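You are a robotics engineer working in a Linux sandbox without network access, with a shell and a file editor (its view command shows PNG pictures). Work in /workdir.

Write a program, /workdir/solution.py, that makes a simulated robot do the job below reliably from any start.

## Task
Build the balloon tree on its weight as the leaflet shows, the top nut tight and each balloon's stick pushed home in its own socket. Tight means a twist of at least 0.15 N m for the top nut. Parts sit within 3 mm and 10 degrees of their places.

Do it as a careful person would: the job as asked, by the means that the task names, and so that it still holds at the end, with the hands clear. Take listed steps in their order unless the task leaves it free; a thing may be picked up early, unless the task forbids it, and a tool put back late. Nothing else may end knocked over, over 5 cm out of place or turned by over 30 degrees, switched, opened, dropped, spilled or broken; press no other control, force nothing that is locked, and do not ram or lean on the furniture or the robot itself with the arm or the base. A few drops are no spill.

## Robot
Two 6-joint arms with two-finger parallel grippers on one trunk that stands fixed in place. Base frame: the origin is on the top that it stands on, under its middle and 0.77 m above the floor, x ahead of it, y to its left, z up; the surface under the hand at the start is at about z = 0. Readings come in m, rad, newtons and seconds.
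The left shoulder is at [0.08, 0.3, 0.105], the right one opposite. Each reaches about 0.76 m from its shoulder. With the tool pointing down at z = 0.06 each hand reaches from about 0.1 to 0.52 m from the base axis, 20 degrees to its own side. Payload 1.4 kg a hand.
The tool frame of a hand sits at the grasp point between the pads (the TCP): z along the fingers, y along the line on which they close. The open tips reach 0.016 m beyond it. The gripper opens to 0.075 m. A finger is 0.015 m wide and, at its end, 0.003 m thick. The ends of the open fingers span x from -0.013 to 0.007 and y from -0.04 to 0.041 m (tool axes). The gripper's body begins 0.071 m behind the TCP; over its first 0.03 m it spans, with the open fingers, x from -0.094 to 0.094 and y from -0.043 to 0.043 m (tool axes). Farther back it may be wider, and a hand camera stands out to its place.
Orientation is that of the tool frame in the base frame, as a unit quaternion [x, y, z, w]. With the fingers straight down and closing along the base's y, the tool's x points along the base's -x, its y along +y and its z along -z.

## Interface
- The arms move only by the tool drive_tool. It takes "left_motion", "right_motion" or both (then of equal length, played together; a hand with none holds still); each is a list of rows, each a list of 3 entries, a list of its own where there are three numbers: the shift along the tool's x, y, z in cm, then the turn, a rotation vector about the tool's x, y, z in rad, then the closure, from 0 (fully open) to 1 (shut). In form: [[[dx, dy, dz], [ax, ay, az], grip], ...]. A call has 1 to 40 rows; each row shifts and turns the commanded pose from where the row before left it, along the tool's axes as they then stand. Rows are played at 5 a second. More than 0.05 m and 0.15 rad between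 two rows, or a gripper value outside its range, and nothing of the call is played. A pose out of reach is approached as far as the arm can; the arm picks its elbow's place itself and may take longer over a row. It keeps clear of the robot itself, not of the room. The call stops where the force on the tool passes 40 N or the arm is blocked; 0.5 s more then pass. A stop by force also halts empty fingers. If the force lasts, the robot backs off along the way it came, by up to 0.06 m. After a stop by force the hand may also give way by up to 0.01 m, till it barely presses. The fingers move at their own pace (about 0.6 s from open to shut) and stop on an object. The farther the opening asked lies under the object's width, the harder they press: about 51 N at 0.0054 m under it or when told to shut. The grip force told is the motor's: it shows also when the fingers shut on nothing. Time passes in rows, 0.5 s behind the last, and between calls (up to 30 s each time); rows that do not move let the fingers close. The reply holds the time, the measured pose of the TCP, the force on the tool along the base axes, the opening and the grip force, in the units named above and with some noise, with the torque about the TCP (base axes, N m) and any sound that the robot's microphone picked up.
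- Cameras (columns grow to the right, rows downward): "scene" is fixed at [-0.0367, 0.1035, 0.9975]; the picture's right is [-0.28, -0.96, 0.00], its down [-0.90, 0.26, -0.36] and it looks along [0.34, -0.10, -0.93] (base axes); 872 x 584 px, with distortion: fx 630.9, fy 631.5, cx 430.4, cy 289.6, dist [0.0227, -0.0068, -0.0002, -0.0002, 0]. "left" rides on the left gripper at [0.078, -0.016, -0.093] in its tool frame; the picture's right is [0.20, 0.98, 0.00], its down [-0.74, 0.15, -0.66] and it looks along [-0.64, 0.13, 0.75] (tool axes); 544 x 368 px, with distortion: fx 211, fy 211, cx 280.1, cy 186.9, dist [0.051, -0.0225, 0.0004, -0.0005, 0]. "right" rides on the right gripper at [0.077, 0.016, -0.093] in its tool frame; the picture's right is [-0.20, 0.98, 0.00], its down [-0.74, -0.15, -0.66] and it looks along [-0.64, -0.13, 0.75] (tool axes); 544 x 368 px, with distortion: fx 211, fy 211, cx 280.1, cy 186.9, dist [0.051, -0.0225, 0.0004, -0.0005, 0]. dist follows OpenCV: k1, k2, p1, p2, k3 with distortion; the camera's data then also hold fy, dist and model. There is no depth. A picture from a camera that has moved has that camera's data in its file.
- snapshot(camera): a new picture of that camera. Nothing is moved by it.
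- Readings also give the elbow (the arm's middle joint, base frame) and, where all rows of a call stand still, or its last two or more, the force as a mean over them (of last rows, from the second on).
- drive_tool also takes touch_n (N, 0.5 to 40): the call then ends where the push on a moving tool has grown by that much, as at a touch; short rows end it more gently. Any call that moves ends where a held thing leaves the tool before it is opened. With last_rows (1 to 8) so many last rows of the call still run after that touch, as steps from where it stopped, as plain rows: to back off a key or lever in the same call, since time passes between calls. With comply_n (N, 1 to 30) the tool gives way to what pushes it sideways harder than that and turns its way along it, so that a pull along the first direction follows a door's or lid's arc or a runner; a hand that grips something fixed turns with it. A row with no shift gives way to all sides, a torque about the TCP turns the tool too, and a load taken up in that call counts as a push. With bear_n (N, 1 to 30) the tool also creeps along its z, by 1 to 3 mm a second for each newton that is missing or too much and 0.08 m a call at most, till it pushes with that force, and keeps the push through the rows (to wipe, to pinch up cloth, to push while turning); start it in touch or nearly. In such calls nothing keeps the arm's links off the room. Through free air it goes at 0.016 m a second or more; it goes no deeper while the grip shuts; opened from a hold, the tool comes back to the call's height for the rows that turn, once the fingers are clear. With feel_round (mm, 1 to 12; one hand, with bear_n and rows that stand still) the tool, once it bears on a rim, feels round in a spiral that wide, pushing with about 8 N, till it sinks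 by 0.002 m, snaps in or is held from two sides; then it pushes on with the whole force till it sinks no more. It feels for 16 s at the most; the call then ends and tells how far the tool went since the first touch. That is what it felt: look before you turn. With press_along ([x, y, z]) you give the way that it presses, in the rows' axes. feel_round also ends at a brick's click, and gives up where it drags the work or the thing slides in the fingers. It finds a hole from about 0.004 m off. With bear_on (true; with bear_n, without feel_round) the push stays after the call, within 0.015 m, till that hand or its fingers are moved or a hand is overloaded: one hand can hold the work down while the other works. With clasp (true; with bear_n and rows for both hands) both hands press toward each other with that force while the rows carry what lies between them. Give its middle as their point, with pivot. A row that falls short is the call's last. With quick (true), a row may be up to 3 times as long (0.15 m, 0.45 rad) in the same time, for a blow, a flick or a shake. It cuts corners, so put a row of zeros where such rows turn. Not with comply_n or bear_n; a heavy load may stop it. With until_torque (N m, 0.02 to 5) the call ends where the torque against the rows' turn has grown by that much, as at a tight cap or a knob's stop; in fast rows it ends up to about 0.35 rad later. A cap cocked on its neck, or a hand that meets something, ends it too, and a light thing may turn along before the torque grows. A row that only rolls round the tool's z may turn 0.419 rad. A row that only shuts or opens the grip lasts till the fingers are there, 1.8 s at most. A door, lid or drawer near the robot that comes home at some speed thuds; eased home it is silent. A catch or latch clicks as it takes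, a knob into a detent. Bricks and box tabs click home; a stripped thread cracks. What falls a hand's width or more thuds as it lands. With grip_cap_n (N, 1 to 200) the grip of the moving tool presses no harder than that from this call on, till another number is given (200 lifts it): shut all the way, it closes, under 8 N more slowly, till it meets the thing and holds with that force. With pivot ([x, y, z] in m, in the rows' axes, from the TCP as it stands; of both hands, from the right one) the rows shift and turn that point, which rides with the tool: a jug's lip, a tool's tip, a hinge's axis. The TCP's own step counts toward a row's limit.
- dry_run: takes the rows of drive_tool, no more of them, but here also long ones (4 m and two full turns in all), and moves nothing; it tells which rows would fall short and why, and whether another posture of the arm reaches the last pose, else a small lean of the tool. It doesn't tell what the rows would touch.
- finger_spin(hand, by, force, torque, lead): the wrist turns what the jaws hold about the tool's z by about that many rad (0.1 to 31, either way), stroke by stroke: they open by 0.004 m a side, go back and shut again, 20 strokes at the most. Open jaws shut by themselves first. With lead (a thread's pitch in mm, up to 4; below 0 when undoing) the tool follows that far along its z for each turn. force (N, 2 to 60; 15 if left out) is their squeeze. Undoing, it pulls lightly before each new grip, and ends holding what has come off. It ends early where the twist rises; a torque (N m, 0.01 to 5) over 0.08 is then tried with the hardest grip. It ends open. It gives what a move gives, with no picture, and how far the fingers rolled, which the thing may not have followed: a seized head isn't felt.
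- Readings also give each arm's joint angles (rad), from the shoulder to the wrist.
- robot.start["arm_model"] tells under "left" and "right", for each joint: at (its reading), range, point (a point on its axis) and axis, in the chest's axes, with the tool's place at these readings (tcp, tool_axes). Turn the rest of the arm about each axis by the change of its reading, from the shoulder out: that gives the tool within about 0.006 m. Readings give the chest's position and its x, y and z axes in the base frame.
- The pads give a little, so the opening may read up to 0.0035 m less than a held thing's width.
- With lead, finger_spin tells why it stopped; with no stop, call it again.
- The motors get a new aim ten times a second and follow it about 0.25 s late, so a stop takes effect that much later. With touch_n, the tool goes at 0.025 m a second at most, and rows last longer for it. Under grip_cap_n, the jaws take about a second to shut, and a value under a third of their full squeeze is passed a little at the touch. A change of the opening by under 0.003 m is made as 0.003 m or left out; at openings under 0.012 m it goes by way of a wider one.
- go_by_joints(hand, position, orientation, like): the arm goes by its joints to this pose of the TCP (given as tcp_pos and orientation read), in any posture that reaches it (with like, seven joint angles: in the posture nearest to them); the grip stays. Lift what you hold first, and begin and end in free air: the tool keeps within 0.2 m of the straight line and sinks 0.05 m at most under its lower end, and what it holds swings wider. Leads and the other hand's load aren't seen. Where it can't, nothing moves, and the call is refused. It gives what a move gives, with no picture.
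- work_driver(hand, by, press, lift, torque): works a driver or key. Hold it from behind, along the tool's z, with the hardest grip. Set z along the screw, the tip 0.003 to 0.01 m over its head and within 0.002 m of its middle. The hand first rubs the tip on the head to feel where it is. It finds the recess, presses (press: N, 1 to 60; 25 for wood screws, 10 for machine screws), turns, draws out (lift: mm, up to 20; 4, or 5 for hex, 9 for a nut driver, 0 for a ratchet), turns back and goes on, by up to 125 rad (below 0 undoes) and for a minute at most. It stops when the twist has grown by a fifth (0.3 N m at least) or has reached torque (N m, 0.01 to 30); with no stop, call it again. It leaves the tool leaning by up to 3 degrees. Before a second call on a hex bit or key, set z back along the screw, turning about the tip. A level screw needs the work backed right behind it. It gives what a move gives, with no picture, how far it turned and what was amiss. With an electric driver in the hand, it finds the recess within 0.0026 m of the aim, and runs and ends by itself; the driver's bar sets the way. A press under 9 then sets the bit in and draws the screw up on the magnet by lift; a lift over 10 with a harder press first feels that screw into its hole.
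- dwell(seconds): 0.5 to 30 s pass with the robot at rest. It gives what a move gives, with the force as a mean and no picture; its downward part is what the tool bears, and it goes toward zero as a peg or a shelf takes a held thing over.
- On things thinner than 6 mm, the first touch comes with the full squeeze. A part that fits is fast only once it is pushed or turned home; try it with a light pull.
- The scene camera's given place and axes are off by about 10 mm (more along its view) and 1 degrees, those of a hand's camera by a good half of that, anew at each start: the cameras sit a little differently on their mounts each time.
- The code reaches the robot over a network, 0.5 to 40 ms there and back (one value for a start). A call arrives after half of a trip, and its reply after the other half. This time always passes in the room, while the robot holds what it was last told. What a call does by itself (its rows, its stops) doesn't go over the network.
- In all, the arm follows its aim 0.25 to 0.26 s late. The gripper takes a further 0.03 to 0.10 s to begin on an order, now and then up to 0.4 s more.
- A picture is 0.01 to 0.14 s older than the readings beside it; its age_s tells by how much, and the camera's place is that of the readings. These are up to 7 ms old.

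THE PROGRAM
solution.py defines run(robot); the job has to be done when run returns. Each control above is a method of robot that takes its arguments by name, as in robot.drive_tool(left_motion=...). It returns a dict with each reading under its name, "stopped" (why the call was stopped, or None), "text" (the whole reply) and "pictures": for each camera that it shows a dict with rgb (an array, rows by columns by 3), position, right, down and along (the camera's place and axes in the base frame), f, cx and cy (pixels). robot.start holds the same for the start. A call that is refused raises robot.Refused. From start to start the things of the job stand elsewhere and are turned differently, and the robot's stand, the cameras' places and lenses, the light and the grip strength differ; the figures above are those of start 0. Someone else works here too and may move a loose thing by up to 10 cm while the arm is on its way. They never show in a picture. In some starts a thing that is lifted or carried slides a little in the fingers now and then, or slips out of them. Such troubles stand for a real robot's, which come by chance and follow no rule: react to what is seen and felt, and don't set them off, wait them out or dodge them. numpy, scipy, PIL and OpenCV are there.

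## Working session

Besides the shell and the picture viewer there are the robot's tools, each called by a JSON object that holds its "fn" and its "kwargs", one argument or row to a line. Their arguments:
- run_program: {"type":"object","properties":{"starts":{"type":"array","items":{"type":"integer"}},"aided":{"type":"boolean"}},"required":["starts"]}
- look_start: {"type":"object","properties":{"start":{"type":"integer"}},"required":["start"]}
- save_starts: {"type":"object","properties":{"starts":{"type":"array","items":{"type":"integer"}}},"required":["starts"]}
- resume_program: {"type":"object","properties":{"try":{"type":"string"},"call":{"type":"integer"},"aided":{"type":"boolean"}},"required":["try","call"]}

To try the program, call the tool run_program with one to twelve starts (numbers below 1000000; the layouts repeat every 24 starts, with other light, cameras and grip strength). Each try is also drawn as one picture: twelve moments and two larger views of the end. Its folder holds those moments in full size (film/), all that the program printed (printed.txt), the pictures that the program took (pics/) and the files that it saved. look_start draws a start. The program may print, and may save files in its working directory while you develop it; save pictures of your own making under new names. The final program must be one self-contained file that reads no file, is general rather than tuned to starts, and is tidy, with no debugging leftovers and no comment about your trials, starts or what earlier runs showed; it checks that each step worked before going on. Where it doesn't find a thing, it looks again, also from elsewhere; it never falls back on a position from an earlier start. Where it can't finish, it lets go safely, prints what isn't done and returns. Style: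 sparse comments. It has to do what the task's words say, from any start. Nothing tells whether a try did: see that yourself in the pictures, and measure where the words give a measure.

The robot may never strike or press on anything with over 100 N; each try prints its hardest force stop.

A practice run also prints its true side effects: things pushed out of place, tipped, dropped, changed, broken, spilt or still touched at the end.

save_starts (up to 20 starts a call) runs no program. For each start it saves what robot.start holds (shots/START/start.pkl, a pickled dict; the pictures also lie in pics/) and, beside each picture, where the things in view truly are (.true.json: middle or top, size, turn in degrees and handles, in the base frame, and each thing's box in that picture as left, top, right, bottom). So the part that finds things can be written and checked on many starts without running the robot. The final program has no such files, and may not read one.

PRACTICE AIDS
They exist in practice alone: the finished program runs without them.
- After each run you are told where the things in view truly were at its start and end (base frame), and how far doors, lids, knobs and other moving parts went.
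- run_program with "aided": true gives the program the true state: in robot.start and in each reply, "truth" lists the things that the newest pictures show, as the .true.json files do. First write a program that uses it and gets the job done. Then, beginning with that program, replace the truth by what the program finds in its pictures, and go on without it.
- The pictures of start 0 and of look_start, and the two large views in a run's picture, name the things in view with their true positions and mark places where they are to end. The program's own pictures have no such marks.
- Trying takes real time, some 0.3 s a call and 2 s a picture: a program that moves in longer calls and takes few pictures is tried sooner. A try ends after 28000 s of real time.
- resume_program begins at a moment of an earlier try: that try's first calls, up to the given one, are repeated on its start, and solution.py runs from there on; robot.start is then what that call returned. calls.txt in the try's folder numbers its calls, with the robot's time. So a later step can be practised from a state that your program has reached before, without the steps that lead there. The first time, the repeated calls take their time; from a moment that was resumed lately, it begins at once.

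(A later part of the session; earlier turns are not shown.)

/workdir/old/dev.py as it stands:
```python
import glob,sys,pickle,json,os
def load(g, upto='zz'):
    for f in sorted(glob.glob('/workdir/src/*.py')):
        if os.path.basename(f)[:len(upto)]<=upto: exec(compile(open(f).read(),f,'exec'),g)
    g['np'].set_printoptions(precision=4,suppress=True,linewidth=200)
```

```bash
cd /workdir && cat src/h_arms.py src/i_plan.py
```

```text
# ---------------------------------------------------------------- moving the arms

HOME = np.array([0, -0.12, 1.42, 1.26, PI / 2, 0])
PARK = np.array([-0.8, -0.37, 1.62, 1.26, PI / 2, 0])
FRICTION = np.array([0.55, 0.48, 0.82, 0.045, 0.123, 0.135])
JERK = np.array([0.004, 0.0025, 0.003, 0.0025, 0.0025, 0.003])
STIFFNESS = np.array([80, 80, 80, 10, 10, 10])
WIDE, NARROW = 0.075, 0.014
OTHER = {'left': 'right', 'right': 'left'}


class Setback(Exception):
    """A step didn't go as planned."""


def read_joints(hand, reading):
    """The joint angles, made finer by the reading of the tool's pose."""
    q = np.delete(reading[hand + '_joint angles'], 2)
    T = fk(hand, q)
    R = Rotation.from_quat(reading[hand + '_orientation']).as_matrix()
    weight = np.repeat([7.0, 1.0], 3)
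    J = jacobian(hand, q) * weight[:, None]
    miss = np.r_[reading[hand + '_tcp_pos'] - T[:3, 3], rlog(R @ T[:3, :3].T)] * weight
    return q + np.linalg.solve(J.T @ J + np.eye(6), J.T @ miss)


def lag_of(hand, q, effort=0):
    """How far an aim has to be ahead of each joint to move it."""
    return (FRICTION + 0.12 * np.abs(effort - gravity_torque(hand, q))) / STIFFNESS


class Arm:
    """One arm's readings, and what it was last told."""

    def __init__(self, hand, reading):
        self.hand, self.grip, self.way = hand, 0.0, np.zeros(6)
        self.q = read_joints(hand, reading)
        self.note(reading)
        self.aim = self.q

    def note(self, reading):
        q = read_joints(self.hand, reading)
        self.way = np.clip(self.way + (q - self.q) / np.maximum(BACKLASH, 0.002), -1, 1)
        self.q, self.gap = q, reading[self.hand + '_finger_gap']
        self.force = np.array(reading.get(self.hand + '_mean force', reading[self.hand + '_ft_force']))

    def stance(self):
        return Stance(self.hand, self.q, self.way, self.gap)


def rows_between(hand, aims, grip):
    T = fk(hand, np.array(aims))
    return [[(100 * d[:3]).tolist(), d[3:].tolist(), float(grip)] for d in map(untwist, inv(T[:-1]) @ T[1:])]


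def eased(hand, a, b, pace):
    """Joint aims from a to b, one a row, that start and end slowly."""
    T = fk(hand, np.linspace(a, b, 13))
    D = np.array([untwist(step) for step in inv(T[:-1]) @ T[1:]])
    rows = 12 * max(norm(D[:, :3]).max() / 0.046, norm(D[:, 3:]).max() / 0.14, np.abs(b - a).max() / 12 / 0.16) / pace
    n = int(np.ceil(rows)) + 2
    speed = np.minimum(np.minimum(np.arange(n) + 1, n - np.arange(n)), 2.0)
    return list(a + np.cumsum(speed)[:, None] / speed.sum() * (b - a))


class Rig:
    """The robot, with the estimate of where it and the things truly are."""

    def __init__(self, robot):
        self.robot, self.world, self.gains = robot, World(robot.start), {}
        self.arms = {hand: Arm(hand, robot.start) for hand in HANDS}
        self.unknown = []

    def call(self, name, **arguments):
        reading = getattr(self.robot, name)(**arguments)
        for arm in self.arms.values():
            before = arm.q
            arm.note(reading)
            self.world.wander(arm.hand, norm(arm.q - before))
        return reading

    def stances(self):
        return {hand: arm.stance() for hand, arm in self.arms.items()}

    def posture(self, hand):
        return self.world.true_q(hand, self.arms[hand].stance())

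    def tool(self, hand):
        return self.world.stand(hand) @ fk(hand, self.posture(hand))

    def where(self, thing):
        if thing.parent is None:
            return thing.T
        return (self.where(thing.parent) if isinstance(thing.parent, Thing) else self.tool(thing.parent)) @ thing.T

    def held(self, hand):
        return next((thing for thing in self.world.things if thing.parent == hand), None)

    def bodies(self, but=()):
        """Shapes and poses of all things and both arms, except the ones named."""
        out = [(thing.shape, self.where(thing)) for thing in self.world.things if thing not in but and thing.parent not in but]
        for hand in HANDS:
            if hand not in but:
                out += arm_bodies(self.world.stand(hand) @ links(hand, self.posture(hand)), self.arms[hand].gap)
        return out + self.unknown

    def room(self, hand, but=(), gap=None, laden=True):
        load = self.held(hand) if laden else None
        return Room(hand, self.world, self.bodies((hand, *but)), self.arms[hand].gap if gap is None else gap,
                    load and (load.shape, load.T))

    def snap(self, camera):
        shot = Shot(camera, self.robot.snapshot(camera=camera)['pictures'][camera], self.stances())
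        shot.gain = self.gains.get(camera, shot.gain)
        self.world.aim(shot)
        shot.blank([], afresh=True)
        return shot

    def play(self, hand, aims, **options):
        """Send the joints these aims, one a row."""
        arm = self.arms[hand]
        for first in range(0, len(aims), 40):
            part = list(np.clip(aims[first:first + 40], Q_LOW + 0.005, Q_HIGH - 0.005))
            reading = self.call('drive_tool', **{hand + '_motion': rows_between(hand, [arm.aim] + part, arm.grip)}, **options)
            arm.aim = arm.q if reading['stopped'] else part[-1]
            if reading['stopped']:
                break
        return reading

    def follow(self, hand, path, force=np.zeros(3), **options):
        """Go through true joint angles, one a row; each aim is ahead by what friction and the tool's force take."""
        arm, path = self.arms[hand], np.array(path)
        way, slack, aims = np.zeros(6), arm.way, []
        for q, step in zip(path, np.diff(path, axis=0, prepend=[self.posture(hand)])):
            way, slack = np.clip(way + step / 0.0015, -1, 1), np.clip(slack + step / 0.001, -1, 1)
            effort = force @ jacobian(hand, q)[:3]
            ahead = lag_of(hand, q, effort) * way + effort * (1 / STIFFNESS + np.r_[0, FLEX])
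            aims.append(q - Stance(hand, q, slack, 0).terms @ self.world.error[hand] + ahead)
        if np.abs(aims[0] - arm.aim).max() > 0.04:
            aims.insert(0, (aims[0] + arm.aim) / 2)
        reading = self.play(hand, aims, **options)
        if not reading['stopped']:
            arm.way = np.where(np.ptp(path, axis=0) > 0.02, slack, arm.way)
        return reading

    def make_room(self, hand, tools):
        """Send the other arm away if it is near where this one is going."""
        other = OTHER[hand]
        room = Room(hand, self.world, [], WIDE)
        q = room.solve(np.array(tools))[0]
        alone = room.clearance(q)
        room.bodies += self.bodies((hand, None, *(thing for thing in self.world.things if thing.parent != other)))
        if (room.clearance(q) < np.minimum(alone, 0.045) - 1e-4).any():
            self.travel(other, PARK)

    def travel(self, hand, goal, but=(), pace=1.0):
        """Go to a posture by a free way; the other arm makes room if it has to."""
        for margin in (0.02, 0.02, 0.012, 0.02, 0.008):
            route = self.room(hand, but).route(self.posture(hand), goal, margin)
            if route:
                break
            if margin < 0.02 and not self.held(OTHER[hand]) and norm(self.arms[OTHER[hand]].q - PARK) > 0.2:
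                self.travel(OTHER[hand], PARK)
        else:
            raise Setback('no free way for the %s arm' % hand)
        path = [q for a, b in zip(route, route[1:]) for q in eased(hand, a, b, pace) + [b]]
        if self.follow(hand, path)['stopped'] or np.abs(self.posture(hand) - goal).max() > 0.06:
            raise Setback('the %s arm was held up' % hand)

    def glide(self, hand, goal, step=0.008, **options):
        """Take the tool straight to a pose."""
        start = self.tool(hand)
        change = untwist(inv(start) @ goal)
        n = int(max(norm(change[:3]) / step, norm(change[3:]) / (8 * step))) + 1
        path, margin = self.room(hand).solve(np.array([blend(start, goal, k / n) for k in range(1, n + 1)]))
        if margin.min() < -0.05:
            raise Setback('the %s arm cannot reach there' % hand)
        return self.follow(hand, path, **options)

    def servo(self, hand, goal, point=np.zeros(3), axis=EZ, within=0.0006, lever=0.02, tries=5):
        """Bring a point of the tool to where the goal has it. Joints move in jerks, so only those that help are moved."""
        arm = self.arms[hand]
        weigh = np.zeros((6, 6))
        weigh[:3, :3], weigh[3:, 3:] = np.eye(3) - 0.65 * np.outer(axis, axis), lever * np.eye(3)
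        choices = np.array(np.unravel_index(np.arange(1, 64), [2] * 6)).T
        for attempt in range(tries + 1):
            T = self.tool(hand)
            miss = weigh @ np.r_[apply(goal, point) - apply(T, point), rlog(goal[:3, :3] @ T[:3, :3].T)]
            if norm(miss) < within or attempt == tries:
                return norm(miss)
            J = jacobian(hand, self.posture(hand))
            J[:3] += np.cross(J[3:].T, T[:3, :3] @ point).T
            J = weigh @ J
            steps = [np.linalg.solve((J * used).T @ (J * used) + 1e-5 * np.eye(6), (J * used).T @ miss) for used in choices]
            step = min(steps, key=lambda s: norm(miss - J @ s) ** 2 + np.sum(
                (norm(J.T) * JERK * (s != 0) * np.where(s * arm.way < 0, 1.4, 1)) ** 2))
            way, lag, full = np.sign(step), arm.aim - arm.q, lag_of(hand, arm.q)
            ahead = np.where(way * lag > 0.5 * full, lag, 0.9 * full * way)
            self.play(hand, [arm.q + np.where(way, step + BACKLASH * (way - arm.way) + ahead, np.clip(lag, -0.6 * full, 0.6 * full))])

    def set_gap(self, hand, gap, **options):
        arm = self.arms[hand]
        arm.grip = float(np.clip(1 - gap / WIDE, 0, 1))
        self.play(hand, [arm.aim], **options)
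        return arm.gap


# ---------------------------------------------------------------- choosing grasps

def symmetries(kind):
    n = SHAPES[kind].fold or 24
    turns = pose(rz(np.arange(n) * 2 * PI / n))
    return np.concatenate([turns, turns @ pose(rx(PI))]) if kind == 'sleeve' else turns


class Grasp:
    """G is the tool's pose in the thing's frame; the pads meet the thing at the origin of its frame 'spot'."""

    def __init__(self, name, spot, width, merit, G):
        self.name, self.spot, self.width, self.merit, self.G = name, spot, width, merit, G
        self.opening = min(width + 0.016, WIDE)

    def turned(self, S):
        return Grasp(self.name, S @ self.spot, self.width, self.merit, S @ self.G)


def pinches(name, width, merit, heights, azimuths=(0,), depths=(0.002, 0.009), at=np.eye(4)):
    """Grasps across the z axis of a frame, from all sides."""
    return [Grasp(name, spot, width, merit - 12 * depth, spot @ pose(ry(PI + pitch)) @ pose(None, [0.002, 0, -depth]))
            for z in heights for azimuth in azimuths for spot in [at @ pose(rz(azimuth), [0, 0, z])]
            for pitch in np.arange(-15, 15) * PI / 15 for depth in depths]


def grasps(kind):
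    shape = SHAPES[kind]
    if hasattr(shape, 'grasps'):
        return shape.grasps
    if kind in BALLOONS:
        found = pinches('body', 0.032, 0.3, [BELLY[kind] - 0.002], depths=(0.003,))
        found += pinches('stick', 0.006, 0, (0.032, 0.041), np.arange(8) * PI / 8, (0.005, 0.0115))
    elif kind in SOCKETS:
        found = pinches('socket', 0.0142, 0, [-0.0075], (0, PI), (0.004, 0.009), SOCKETS[kind][0])
        found += pinches('body', 0.028, 0.2, [0.01]) if kind == 'hub2' else []
    elif kind == 'bow':
        found = pinches('dome', 0.039, 0, [0.008], np.arange(4) * PI / 8, (0.004, 0.01))
        found += pinches('peg', 0.006, -0.2, [-0.0075], np.arange(4) * PI / 8, (0.0105,))
    elif kind == 'weight':
        found = pinches('rod', 0.0098, 0, (0.07, 0.085, 0.1), np.arange(4) * PI / 2, (-0.003,))
    else:
        width, heights = (0.022, (-0.004, 0, 0.004)) if kind == 'sleeve' else (0.0254, (-0.009, 0, 0.009))
        found = pinches('body', width, 0, heights)
        for grasp in found:
            grasp.merit -= 12 * abs(grasp.spot[2, 3])
    fits = np.ones(len(found), bool)
    for closed, back, need in ((True, 0, -0.0015), (False, 0, 0.002), (False, 0.012, 0.002), (False, 0.03, 0.002)):
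        B = np.array([tool_beads('left', g.width if closed else g.opening) for g in found])
        P = apply(np.array([g.G for g in found]) @ pose(None, [0, 0, -back]), B[..., :3])
        fits &= clearance_of(P, B[..., 3], [(shape, np.eye(4))], False) > need
    shape.grasps = [grasp for grasp, ok in zip(found, fits) if ok]
    return shape.grasps


def backed(T, distance):
    return T @ pose(None, [0, 0, -distance])


def raised(T, distance):
    return T @ pose(None, [0, 0, distance])


def ease_of(room, stages, leeway=0.0):
    """How comfortable runs of tool poses are, or -1; each stage is (poses, opening, clearance needed)."""
    solved = [room.solve(Ts) for Ts, _, _ in stages]
    margin = np.min([m for _, m in solved], 0) - 0.1 + 20 * leeway
    steady = np.max([np.abs(q - solved[0][0]).max(-1) for q, _ in solved], 0) < 1.1
    spare = np.where((margin > 0) & steady, 0.008, -1)
    for (q, _), (_, gap, need) in zip(solved, stages):
        i = np.flatnonzero(spare > 0)
        spare[i] = np.minimum(spare[i], room.clearance(q[i], tool_beads(room.hand, gap)) - need + leeway)
    return np.where(spare > 0, np.sqrt(np.clip(margin, 0, 0.3)) + 4 * np.sqrt(np.abs(spare)), -1)


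def rated(room, poses, candidates, stages, leeway=0.0):
    """For each grasp that works at one of the thing's poses: (ease, the best such pose)."""
    out = {}
    for width in {grasp.width for grasp in candidates}:
        group = [grasp for grasp in candidates if grasp.width == width]
        T, G = np.repeat(poses, len(group), 0), np.tile([grasp.G for grasp in group], (len(poses), 1, 1))
        ease = ease_of(room, stages(T, G, group[0]), leeway).reshape(len(poses), -1)
        out.update({g: (e.max() + g.merit, poses[e.argmax()]) for g, e in zip(group, ease.T) if e.max() >= 0})
    return out


APPROACH, LIFT = 0.045, 0.035


def taking(T, G, grasp):
    tools = T @ G
    return [(tools, grasp.opening, 0.0015), (backed(tools, APPROACH / 2), grasp.opening, 0.004),
            (backed(tools, APPROACH), grasp.opening, 0.006), (shifted(tools, LIFT * EZ), grasp.width, 0.003)]


class Place:
    """Where a part belongs in the weight's frame, and how far above that (along its z) it starts to go in."""

    def __init__(self, name, kind, T, depth, push):
        self.name, self.kind, self.T, self.depth, self.push = name, kind, T, depth, push

    def putting(self, T, G, grasp):
        tools, free = T @ G, grasp.width + 0.008
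        return [(tools, free, 0.002), (raised(T, self.depth / 2) @ G, grasp.width, 0.003),
                (raised(T, self.depth + 0.012) @ G, grasp.width, 0.006), (backed(tools, 0.03), free, 0.003)]


def leaflet_steps():
    """The places in the order of the leaflet; the weight's front is its -y side."""
    low, high, plug = DECK + SLEEVE, DECK + 2 * SLEEVE + HUB, 0.016

    def at(z):
        return pose(None, [0, 0, z])

    def balloon(name, kind, mouth):
        return Place(name, kind, raised(pose(swing(EZ, mouth[:3, 2]), mouth[:3, 3]), -plug), plug, 20)

    four, two = at(low) @ np.array(SOCKETS['hub4']), at(high) @ np.array(SOCKETS['hub2'])
    return [Place('lower sleeve', 'sleeve', at(DECK + SLEEVE / 2), ROD_TOP - DECK, 0),
            Place('bow', 'bow', pose(None, BOW_HOLE), PEG, 15),
            Place('four-socket hub', 'hub4', at(low), ROD_TOP - low, 0),
            Place('upper sleeve', 'sleeve', at(low + HUB + SLEEVE / 2), ROD_TOP - low - HUB, 0),
            Place('two-socket hub', 'hub2', at(high), ROD_TOP - high, 0),
            Place('top nut', 'nut', at(high + HUB + NUT / 2), ROD_TOP - high - HUB, 0),
            balloon('star', 'star', at(high + HUB + NUT)),
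            balloon('right purple heart', 'purple', two[0]), balloon('left purple heart', 'purple', two[1]),
            balloon('right teal balloon', 'teal', four[0]), balloon('left teal balloon', 'teal', four[1]),
            balloon('left pink heart', 'pink', four[2]), balloon('right pink heart', 'pink', four[3])]


PLACES = leaflet_steps()
```

```bash
cd /workdir && cat src/j_watch.py src/k_job.py x.py dev.py exp3.py
```

```text
# ---------------------------------------------------------------- keeping track of things

SURVEY = np.array([[0.32, -0.25, 1.96, 1.33, 0.91, 1.94], [-0.84, -0.1, 1.82, 1.28, 0.76, 1.89], [0.39, -0.32, 1.73, 1.45, 1.61, 0.79],
                   [0.6, -0.02, 1.57, 1.16, 2.18, 1.93], [1.29, -0.39, 1.76, 1.45, 1.79, 0.88], HOME, [0.04, -0.53, 1.87, 1.32, 1.49, -1.4],
                   [0.65, -0.17, 1.85, 1.37, 2.21, -1.9], [1.26, -0.53, 2.15, 1.32, 2.35, -1.4], [-0.74, -0.21, 1.62, 1.43, 1.5, -1.79]])
STAR = np.vstack([np.zeros(3), np.eye(3), -np.eye(3)])


def attitudes_of_tool(hand, toward, n):
    """Random turns of the tool, of the kind that the arm can take up near a point."""
    q = RNG.uniform([-0.6, 0, 0, 1.1, 0.35, -1.9], [0.6, 0, 0, 3.3, 2.8, 1.9], (n, 6))
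    q[:, 0] += heading(apply(mirrored(hand, pose(None, -BASE)), toward) * [1, -1 if hand == 'left' else 1, 1])
    return fk(hand, q)[:, :3, :3]


def sharpness(eye, point):
    """How well a picture from the eye pins the point down in each direction."""
    v = unit(point - eye)
    return (np.eye(3) - 0.93 * v[..., None] * v[..., None, :]) / np.maximum(norm(point - eye), 0.11)[..., None, None] ** 2


def seen_share(eye, point, bodies):
    P = point + 0.009 * STAR + 0.022 * unit(eye - point)
    hidden = np.zeros(len(P), bool)
    for shape, T in bodies:
        hidden |= shape.hides((eye - T[:3, 3]) @ T[:3, :3], (P - T[:3, 3]) @ T[:3, :3])
    return 1 - hidden.mean()


class Watcher(Rig):
    """Finds the things, and checks on them."""

    def sweep(self, hand, postures):
        aims = [self.arms[hand].aim]
        for q in postures:
            aims += eased(hand, aims[-1], q, 1)
        if self.play(hand, aims[1:] + aims[-1:])['stopped']:
            raise Setback('the %s arm was held up' % hand)

    def survey(self):
        shots = [Shot(camera, picture, self.stances()) for camera, picture in self.robot.start['pictures'].items()]
        for hand in HANDS:
            self.sweep(hand, [HOME, PARK])
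        shots.append(self.snap('scene'))
        for hand in HANDS:
            for q in SURVEY:
                self.sweep(hand, [q])
                shots.append(self.snap(hand))
            self.sweep(hand, [PARK])
        self.gains = read_table(self.world, shots)
        self.block, self.board, self.weight, self.leaflet = self.world.things
        known = [(thing.shape, thing.T) for thing in self.world.things]
        for kind, _, T, sigma in find_parts(NEEDED, shots, known, known[:2]):
            self.world.reset(self.world.add(kind, T, np.zeros(6)), None, T, doubt(kind, T, sigma / 2))
        return shots

    def tree(self):
        return [thing for thing in self.world.things if self.weight in (thing, thing.parent)]

    def look(self, cameras, things=()):
        return self.study([self.snap(camera) for camera in cameras], things)

    def study(self, shots, things):
        """Refine the estimate; gives those of the things that the shots don't show where they should be."""
        things = list(dict.fromkeys([*things, self.block, self.board, *self.tree()]))
        memo, lost = self.world.memo(), []
        while True:
            edges = self.world.absorb(shots, [thing for thing in things if thing not in lost])
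            for thing in things:
                own = [e for (_, key), e in edges.items() if key is thing]
                if thing not in lost:
                    thing.seen, thing.agreement = sum(e.count for e in own), agreement(own)
            amiss = [t for t in things if t not in lost and t.parent is not self.weight and t.seen > 25 and t.agreement < 0.2 * t.seen / (t.seen + 20)]
            if not amiss:
                return lost
            lost += amiss
            self.world.recall(memo)

    def eye(self, hand):
        return (self.tool(hand) @ self.world.mount[hand])[:3, 3]

    def vantage(self, hand, point, eyes=(), keep_off=()):
        """A posture from which the hand's camera adds most to what the eyes see of the point, or None."""
        n, mount, here = 4000, self.world.mount[hand], self.posture(hand)
        room, bodies = self.room(hand, gap=NARROW), self.bodies((hand,))
        room.bodies += keep_off
        known = sum(sharpness(eye, point) for eye in eyes) + np.eye(3)

        def best(q):
            C = room.tool(q) @ mount
            x, y, z = apply(inv(C), point[None])[:, 0].T
            ok = (np.abs(x) < 0.75 * z) & (-y > 0.1 * z) & (-y < 0.6 * z) & (z > 0.1) & (room.margin(q) > 0.15) & (q[:, 0] < 1.9)
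            ok[ok] = room.clearance(q[ok]) > 0.018
            q, places = q[ok], C[ok, :3, 3]
            blur = np.log(np.trace(np.linalg.inv(known + sharpness(places, point)), axis1=1, axis2=2))
            cost = blur + np.minimum(norm(q - here), 0.1) + 0.06 * norm(q - here)
            return q[sorted(np.argsort(cost)[:30], key=lambda i: cost[i] - 2 * seen_share(places[i], point, bodies))[:6]]

        ray = unit(np.c_[RNG.uniform(-0.7, 0.7, n), RNG.uniform(-0.55, -0.15, n), np.ones(n)])
        spot = apply(mount, ray * RNG.uniform(0.13, 0.38, (n, 1)))
        R = attitudes_of_tool(hand, point, n)
        q, margin = room.solve(pose(R, point - (R @ spot[..., None])[..., 0]))
        q = best(np.vstack([here, q[margin > 0.15]]))
        for spread in (0.15, 0.07):
            q = best(np.vstack([q, np.repeat(q, 60, 0) + RNG.normal(size=(60 * len(q), 6)) * spread * [0.5, 1, 1, 1, 1, 2]]))
        return q[0] if len(q) else None


# ---------------------------------------------------------------- handling things

TIP = np.array([0.001, 0, 0.016])
GRIPPED = np.array([0.0015, 0.0005, 0.0015, 0.03, 0.07, 0.04])
SLIDE = np.array([0.001, 0.0003, 0.001, 0.015, 0.04, 0.02])
NUDGED = np.diag(np.square([0.001, 0.001, 0, 0, 0, 0.012]))


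def in_hand_doubt(T, sigma):
    """Covariance of a held thing's pose, from spreads along the tool's axes about the TCP."""
    A = adjoint(inv(T))
    return A @ np.diag(np.square(sigma)) @ A.T


class Handler(Watcher):
    """Takes things, carries them and lets them go."""

    def take_options(self, hand, thing):
        room = self.room(hand, (OTHER[hand], thing), laden=False)
        return rated(room, self.where(thing) @ symmetries(thing.kind), grasps(thing.kind), taking)

    def put_options(self, hand, place, candidates, but=(), leeway=0.0):
        room = self.room(hand, (OTHER[hand], *but), laden=False)
        return rated(room, self.weight.T @ place.T @ symmetries(place.kind), candidates, place.putting, leeway)

    def reach(self, hand, T, **options):
        self.travel(hand, self.room(hand).solve(T)[0], **options)

    def grip(self, hand, thing, grasp, S):
        """From in front of the thing: look, go in and shut the fingers. S is the symmetry under which the grasp is meant."""
        for back in (APPROACH / 2, 0):
            if thing in self.look([hand], [thing]):
                raise Setback('the %s is not where it was' % thing.kind)
            self.glide(hand, backed(self.where(thing) @ S @ grasp.G, back))
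        self.servo(hand, self.where(thing) @ S @ grasp.G, within=0.0012, tries=2)
        gap = self.set_gap(hand, 0)
        if not -0.0045 < gap - grasp.width < 0.004:
            raise Setback('the fingers did not shut on the %s' % thing.kind)
        T = inv(self.tool(hand)) @ self.where(thing)
        spot = T @ S @ grasp.spot
        axis = spot[:3, 2] * [1, 0, 1]
        side = np.sign(spot[1, 1]) * EY if thing.shape.fold and grasp.name not in ('stick', 'socket', 'peg', 'dome') else spot[:3, 1]
        T = pose(frame(axis, np.cross(side, axis)), spot[:3, 3] * [1, 0, 1]) @ inv(spot) @ T
        self.world.reset(thing, hand, T, in_hand_doubt(T, GRIPPED))

    def take(self, hand, thing, grasp, T):
        S = inv(self.where(thing)) @ T
        self.make_room(hand, [tool for tool, _, _ in taking(T, grasp.G, grasp)])
        self.set_gap(hand, grasp.opening)
        self.reach(hand, backed(T @ grasp.G, APPROACH))
        self.grip(hand, thing, grasp, S)

    def lift(self, hand):
        thing = self.held(hand)
        self.glide(hand, shifted(self.tool(hand), LIFT * EZ))
        if thing in self.look([hand], [thing]):
            raise Setback('the %s did not come along' % thing.kind)

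    def release(self, hand, gap, parent=None):
        thing = self.held(hand)
        self.world.attach(thing, parent, self.stances())
        self.set_gap(hand, gap)

    def retreat(self, hand, distance=APPROACH):
        room, T = self.room(hand), self.tool(hand)
        ends = [backed(T, distance * share) for share in (1, 0.66, 0.4)]
        self.glide(hand, next((end for end in ends if room.solve(end)[1] > 0.02), ends[-1]))


    def relax(self, hand):
        """Take the commanded pose back to where the arm stands."""
        arm = self.arms[hand]
        q, T = arm.q, fk(hand, arm.q)
        self.call('go_by_joints', hand=hand, position=T[:3, 3].tolist(),
                  orientation=Rotation.from_matrix(T[:3, :3]).as_quat().tolist(), like=np.insert(q, 2, 0).tolist())
        arm.aim = q

    def brace_poses(self, hand, point, keep_off, against=np.zeros(3)):
        """Poses, in the weight's frame, in which the shut fingertips stand on its deck; best first."""
        n, W = 5000, self.weight.T
        R = attitudes_of_tool(hand, W[:3, 3], n)
        R = R[R[:, 2, 2] < -0.55]
        spots = apply(W, np.c_[RNG.uniform(-1, 1, (len(R), 2)) * [0.054, 0.059], np.full(len(R), DECK)])
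        tools = pose(R, spots - R @ TIP)
        room = self.room(hand, gap=0)
        room.bodies += keep_off
        ease = ease_of(room, [(shifted(tools, 0.012 * EZ), 0, 0.006), (shifted(backed(tools, 0.03), 0.012 * EZ), 0, 0.01)])
        C = tools @ self.world.mount[hand]
        x, y, z = apply(inv(C), point[None])[:, 0].T
        worth = ease + 0.3 * ((np.abs(x) < z) & (y > -0.75 * z) & (y < 0.2 * z)) - 0.4 * R[:, :, 2] @ (EZ + against)
        order = np.flatnonzero(ease > 0)
        order, bodies = order[np.argsort(-worth[order])][:20], self.bodies((hand,))
        return inv(W) @ tools[sorted(order, key=lambda i: -worth[i] - 0.3 * seen_share(C[i, :3, 3], point, bodies))]

    def brace(self, hand, G, force):
        self.set_gap(hand, 0.003)
        self.reach(hand, shifted(backed(self.weight.T @ G, 0.03), 0.012 * EZ))
        self.look([hand])
        self.glide(hand, shifted(self.weight.T @ G, 0.012 * EZ))
        self.glide(hand, self.weight.T @ G, 0.003)
        self.lean(hand, force)

    def lean(self, hand, force):
        """Build up a force at the tool, from where it stands."""
        arm = self.arms[hand]
        effort = force @ jacobian(hand, self.posture(hand))[:3]
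        goal = arm.q + effort * (1 / STIFFNESS + np.r_[0, FLEX])
        return self.play(hand, np.linspace(arm.aim, goal, 2 + int(np.abs(goal - arm.aim).max() / 0.03))[1:])
"""Experiment helpers: checkpoints and reports."""
import dev,pickle,os,sys; from sol import *
import sol
from off import KIND,draw
def save(job,tag):
    r=job.robot; job.robot=None
    pickle.dump((r.n,job),open(tag+'.pkl','wb')); job.robot=r; print('checkpoint',tag,'call',r.n,'t',r.log[-1][2].get('t') if r.log else None)
def restore(robot,run,tag):
    n,job=pickle.load(open('/workdir/runs/%s/%s.pkl'%(run,tag),'rb')); job.robot=dev.Rec(robot,n); return job
def rep(job,tag,h=None):
    r=job.robot; last=[l for l in r.log if l[0]!='snapshot'][-1][2]; out='%s #%d t%.0f'%(tag,r.n,last['t'])
    if h: a=job.arms[h]; out+=' gap %.1f F%s lag%s'%(a.gap*1e3,a.force.round(1),((a.aim-a.q)*1e3).round().astype(int))
    print(out)
def seen(job,things): print('   seen',' '.join('%s %d/%.2f'%(t.kind,t.seen,t.agreement) for t in things))
def true(job,*kinds): print('   true',' | '.join('%s %s y%s t%s'%(KIND[t['name']],t['centre'],t.get('yaw'),t.get('tilt')) for t in job.robot.truth or [] if KIND.get(t['name']) in kinds))
def desc(g):
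    z=(inv(g.spot)@g.G)[:3,2]; return '%s a%d z%.0f'%(g.name,np.degrees(np.arctan2(z[0],-z[2])),g.spot[2,3]*1e3)
_study=Watcher.study
def study(s,shots,things):
    lost=_study(s,shots,things); shown=list(dict.fromkeys([*things,*s.tree()]))
    print('   look #%d %s:'%(s.robot.n,'+'.join(x.camera[0] for x in shots)),' '.join('%s %d/%.2f%s'%(t.kind,t.seen,t.agreement,'!'*(t in lost)) for t in shown if t.seen))
    for k,x in enumerate(shots):
        if x.camera=='scene': continue
        es=[]; B=s.bodies(HANDS)+[(t.shape,s.where(t)) for t in s.world.things if t.parent in HANDS]
        for t in shown:
            T=s.where(t); e=Edges(x,t.shape,T,x.bodies+[b for b in B if norm(b[1]-T).max()>1e-9])
            if e.count>2: e.place(T); e.search(np.full(e.count,1.5)); es.append(e)
        x.n='%d%s'%(s.robot.n,x.camera[0]); cv2.imwrite('look_%03d%s.jpg'%(s.robot.n,x.camera[0]),draw(x,es,2))
    return lost
Watcher.study=study
def direct(job,place,hands=HANDS):
    best=None
    for t in job.world.things:
        if t.kind==place.kind and t.parent is None:
            for h in hands:
                a=job.take_options(h,t); b=job.put_options(h,place,list(a),(t,))
                for g in b:
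                    if best is None or a[g][0]+b[g][0]>best[0]: best=(a[g][0]+b[g][0],h,t,g,a[g][1],b[g][1])
    print(place.name,best and (round(best[0],2),best[1],desc(best[3]))); return best[1:]
U=np.array([1e3,1e3,1e3,57.3,57.3,57.3])
def miss(job,place,t,tag=''): print('   rel',tag,(untwist(inv(job.weight.T@place.T@job.S)@job.where(t))*U).round(1))
def above(job,place,h,t,Tb,observe=True):
    g=Grasp('held',np.eye(4),job.arms[h].gap+.001,0,inv(t.T)); Tb=job.put_options(h,place,[g],leeway=.004)[g][1]
    w=job.weight; o=OTHER[h]; job.S=S=inv(w.T@place.T)@Tb; job.h=h
    job.make_room(h,[raised(Tb,d)@inv(t.T) for d in (0,place.depth+.012)])
    job.reach(h,raised(Tb,place.depth+.012)@inv(t.T))
    mouth=apply(raised(Tb,place.depth),[0,0,t.shape.corners[:,2].min()])
    if observe:
        sweep=[b for d in (0,place.depth/2) for b in arm_bodies(job.world.stand(h)@links(h,job.room(h).solve(raised(Tb,d)@inv(t.T))[0]),.05)]
        job.arms[o].gap<.02 or job.set_gap(o,NARROW); job.travel(o,job.vantage(o,mouth,[job.eye(h)],sweep))
    job.world.loosen(t,in_hand_doubt(t.T,SLIDE)); job.world.loosen(w,NUDGED)
    for k,up in enumerate((.005,.003)):
        job.look([h,o],[t]); goal=raised(w.T@place.T@S,place.depth+up); miss(job,place,t)
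        if k==0: job.glide(h,goal@inv(t.T),step=.004)
        n=job.robot.n; e=job.servo(h,goal@inv(t.T),apply(t.T,[0,0,t.shape.corners[:,2].min()]),Tb[:3,2],within=.0007,lever=.012,tries=4); print('   servo %.2f in %d'%(e*1e3,job.robot.n-n))
    job.look([h,o],[t]); miss(job,place,t)
def guarded(f):
    def run(robot):
        box={}
        try: f(robot,box)
        except Exception:
            import traceback; print(''.join(traceback.format_exc().splitlines(True)[-7:]))
            if 'job' in box: save(box['job'],'crash')
    return run
def offline(run,tag): return pickle.load(open('/workdir/runs/%s/%s.pkl'%(run,tag),'rb'))[1]

def finish(job,place,h,t):
    w=job.weight; job.release(h,job.arms[h].gap+.01,w); job.world.reset(t,w,place.T@job.S,np.diag(np.square([.0005,.0005,.003,.02,.02,.05]))); job.retreat(h,.035)
    job.world.loosen(w,NUDGED); job.look(HANDS,[t]); miss(job,place,t,'left'); true(job,t.kind,'weight')
def goal(job,place,t,up): return raised(job.weight.T@place.T@job.S,up)@inv(t.T)
def still(job,h,n,**o):
    r=job.call('drive_tool',**{h+'_motion':[[[0,0,0],[0,0,0],job.arms[h].grip]]*n},**o); return r

def resync(job,h):
    a=job.arms[h]; T=fk(h,a.q); q0=a.q
    r=job.call('go_by_joints',hand=h,position=T[:3,3].tolist(),orientation=Rotation.from_matrix(T[:3,:3]).as_quat().tolist(),like=np.insert(a.q,2,0).tolist()); a.aim=q0; rep(job,'resync',h)
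def slide(job,place,h,t):
    for up in (place.depth-.008,place.depth-.02,-.001):
        if up>-.002: job.glide(h,goal(job,place,t,up),step=.002 if up>0 else .005); rep(job,'down',h); miss(job,place,t,round(up,3))
def shot_of(run,n,cam):
    import json; f='/workdir/runs/%s/pics/%03d_%s'%(run,n,cam); p=json.load(open(f+'.json')); p['rgb']=cv2.imread(f+'.png')[...,::-1]; return p
def sweep_of(job,h,tools,gap): return [b for T in tools for b in arm_bodies(job.world.stand(h)@links(h,job.room(h).solve(T)[0]),gap)]
import glob,sys,pickle,json,os,copyreg,importlib
def source():
    return ''.join(open(f).read() for f in sorted(glob.glob('/workdir/src/*.py')))
def build():
    s=source()
    if not os.path.exists('/workdir/sol.py') or open('/workdir/sol.py').read()!=s:
        tmp='/workdir/sol.%d.tmp'%os.getpid(); open(tmp,'w').write(s); os.replace(tmp,'/workdir/sol.py')
build()
import sol
sol.np.set_printoptions(precision=4,suppress=True,linewidth=200)
NAMED={**sol.SHAPES,'FINGER':sol.FINGER,'PALM':sol.PALM,**{'L%d'%k:s for k,s in enumerate(sol.LINKS)}}
def named(k): return NAMED[k]
def _red(s):
    for k,v in NAMED.items():
        if v is s: return named,(k,)
    return object.__reduce_ex__(s,2)
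copyreg.pickle(sol.Shape,_red)
def load(g,upto=None): g.update({k:v for k,v in vars(sol).items() if not k.startswith('__')})
STD=('tcp_pos','orientation','ft_force','wrist_torque','finger_gap','grip_force','joint angles','elbow','mean force','chest','joints allow')
def odd(text): return [l for l in text.split('\n') if l.strip() and not l.startswith('t:') and not any(k in l.split(':')[0] for k in STD)]
class Rec:
    """Wraps the robot and logs every call."""
    def __init__(s,robot,n=0): s.robot,s.start,s.Refused,s.log,s.n,s.truth=robot,robot.start,robot.Refused,[],n,robot.start.get('truth')
    def __getattr__(s,name):
        if name.startswith('__'): raise AttributeError(name)
        def call(**kw):
            s.n+=1
            r=getattr(s.robot,name)(**kw)
            s.log.append((name,kw,{k:v for k,v in r.items() if k!='pictures'})); s.truth=r.get('truth') or s.truth
            if name not in('snapshot','dry_run') and (odd(r['text']) or r.get('stopped')): print('  #%d %s: %s | %s'%(s.n,name,r.get('stopped'),' / '.join(odd(r['text']))[:400]))
            return r
        return call
from x import *
@guarded
def run(robot,box):
    job=box["job"]=restore(robot,'023_start21','stood'); w=job.weight; place=PLACES[5]; h,o='left','right'
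    t=[t for t in job.world.things if t.kind=='nut'][0]; room=job.room(h,(o,t)); c=apply(w.T,[0,0,.146])
    az=heading(c-job.world.stand(h)@[.06,.3,0,1] [:4][0:4] [0:4] if 0 else c-[.06,.3,0])
    for tilt in np.radians(np.arange(0,14)):
        T=pose(rz(az)@ry(PI-tilt),c); q,m=room.solve(T)
        if m>.03: break
    print('tilt',np.degrees(tilt),q,m)
    job.travel(h,PARK)
    G=job.brace_poses(o,c,sweep_of(job,h,[T@pose(rz(a)) for a in np.linspace(-2,2,9)],.04)); print(len(G),G[0][:3,3],np.degrees(angle(G[0][:3,2],-EZ)))
    job.brace(o,G[0],np.array([0,0,-12.])); rep(job,'braced',o)
    job.set_gap(h,.04); up=pose(rz(az)@ry(PI-tilt-.2),c+[0,0,.04])
    job.reach(h,up); job.look(HANDS,[t]); c=apply(w.T,[0,0,.146]); T[:3,3]=c; job.glide(h,T,.004); job.servo(h,T,within=.001,tries=2); rep(job,'round nut',h); job.look(HANDS,[t]); miss(job,place,t); true(job,'nut','weight')
    save(job,'round')
    for k in range(2):
        r=job.call('finger_spin',hand=h,by=6.28,force=12,lead=1.5); rep(job,'spun',h); rep(job,'  other',o); print(job.arms[h].q,job.tool(h)[:3,3]-c)
        job.world.loosen(t,np.diag(np.square([.0003,.0003,.002,.01,.01,.1]))); job.look(HANDS,[t]); miss(job,place,t); true(job,'nut','weight')
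```

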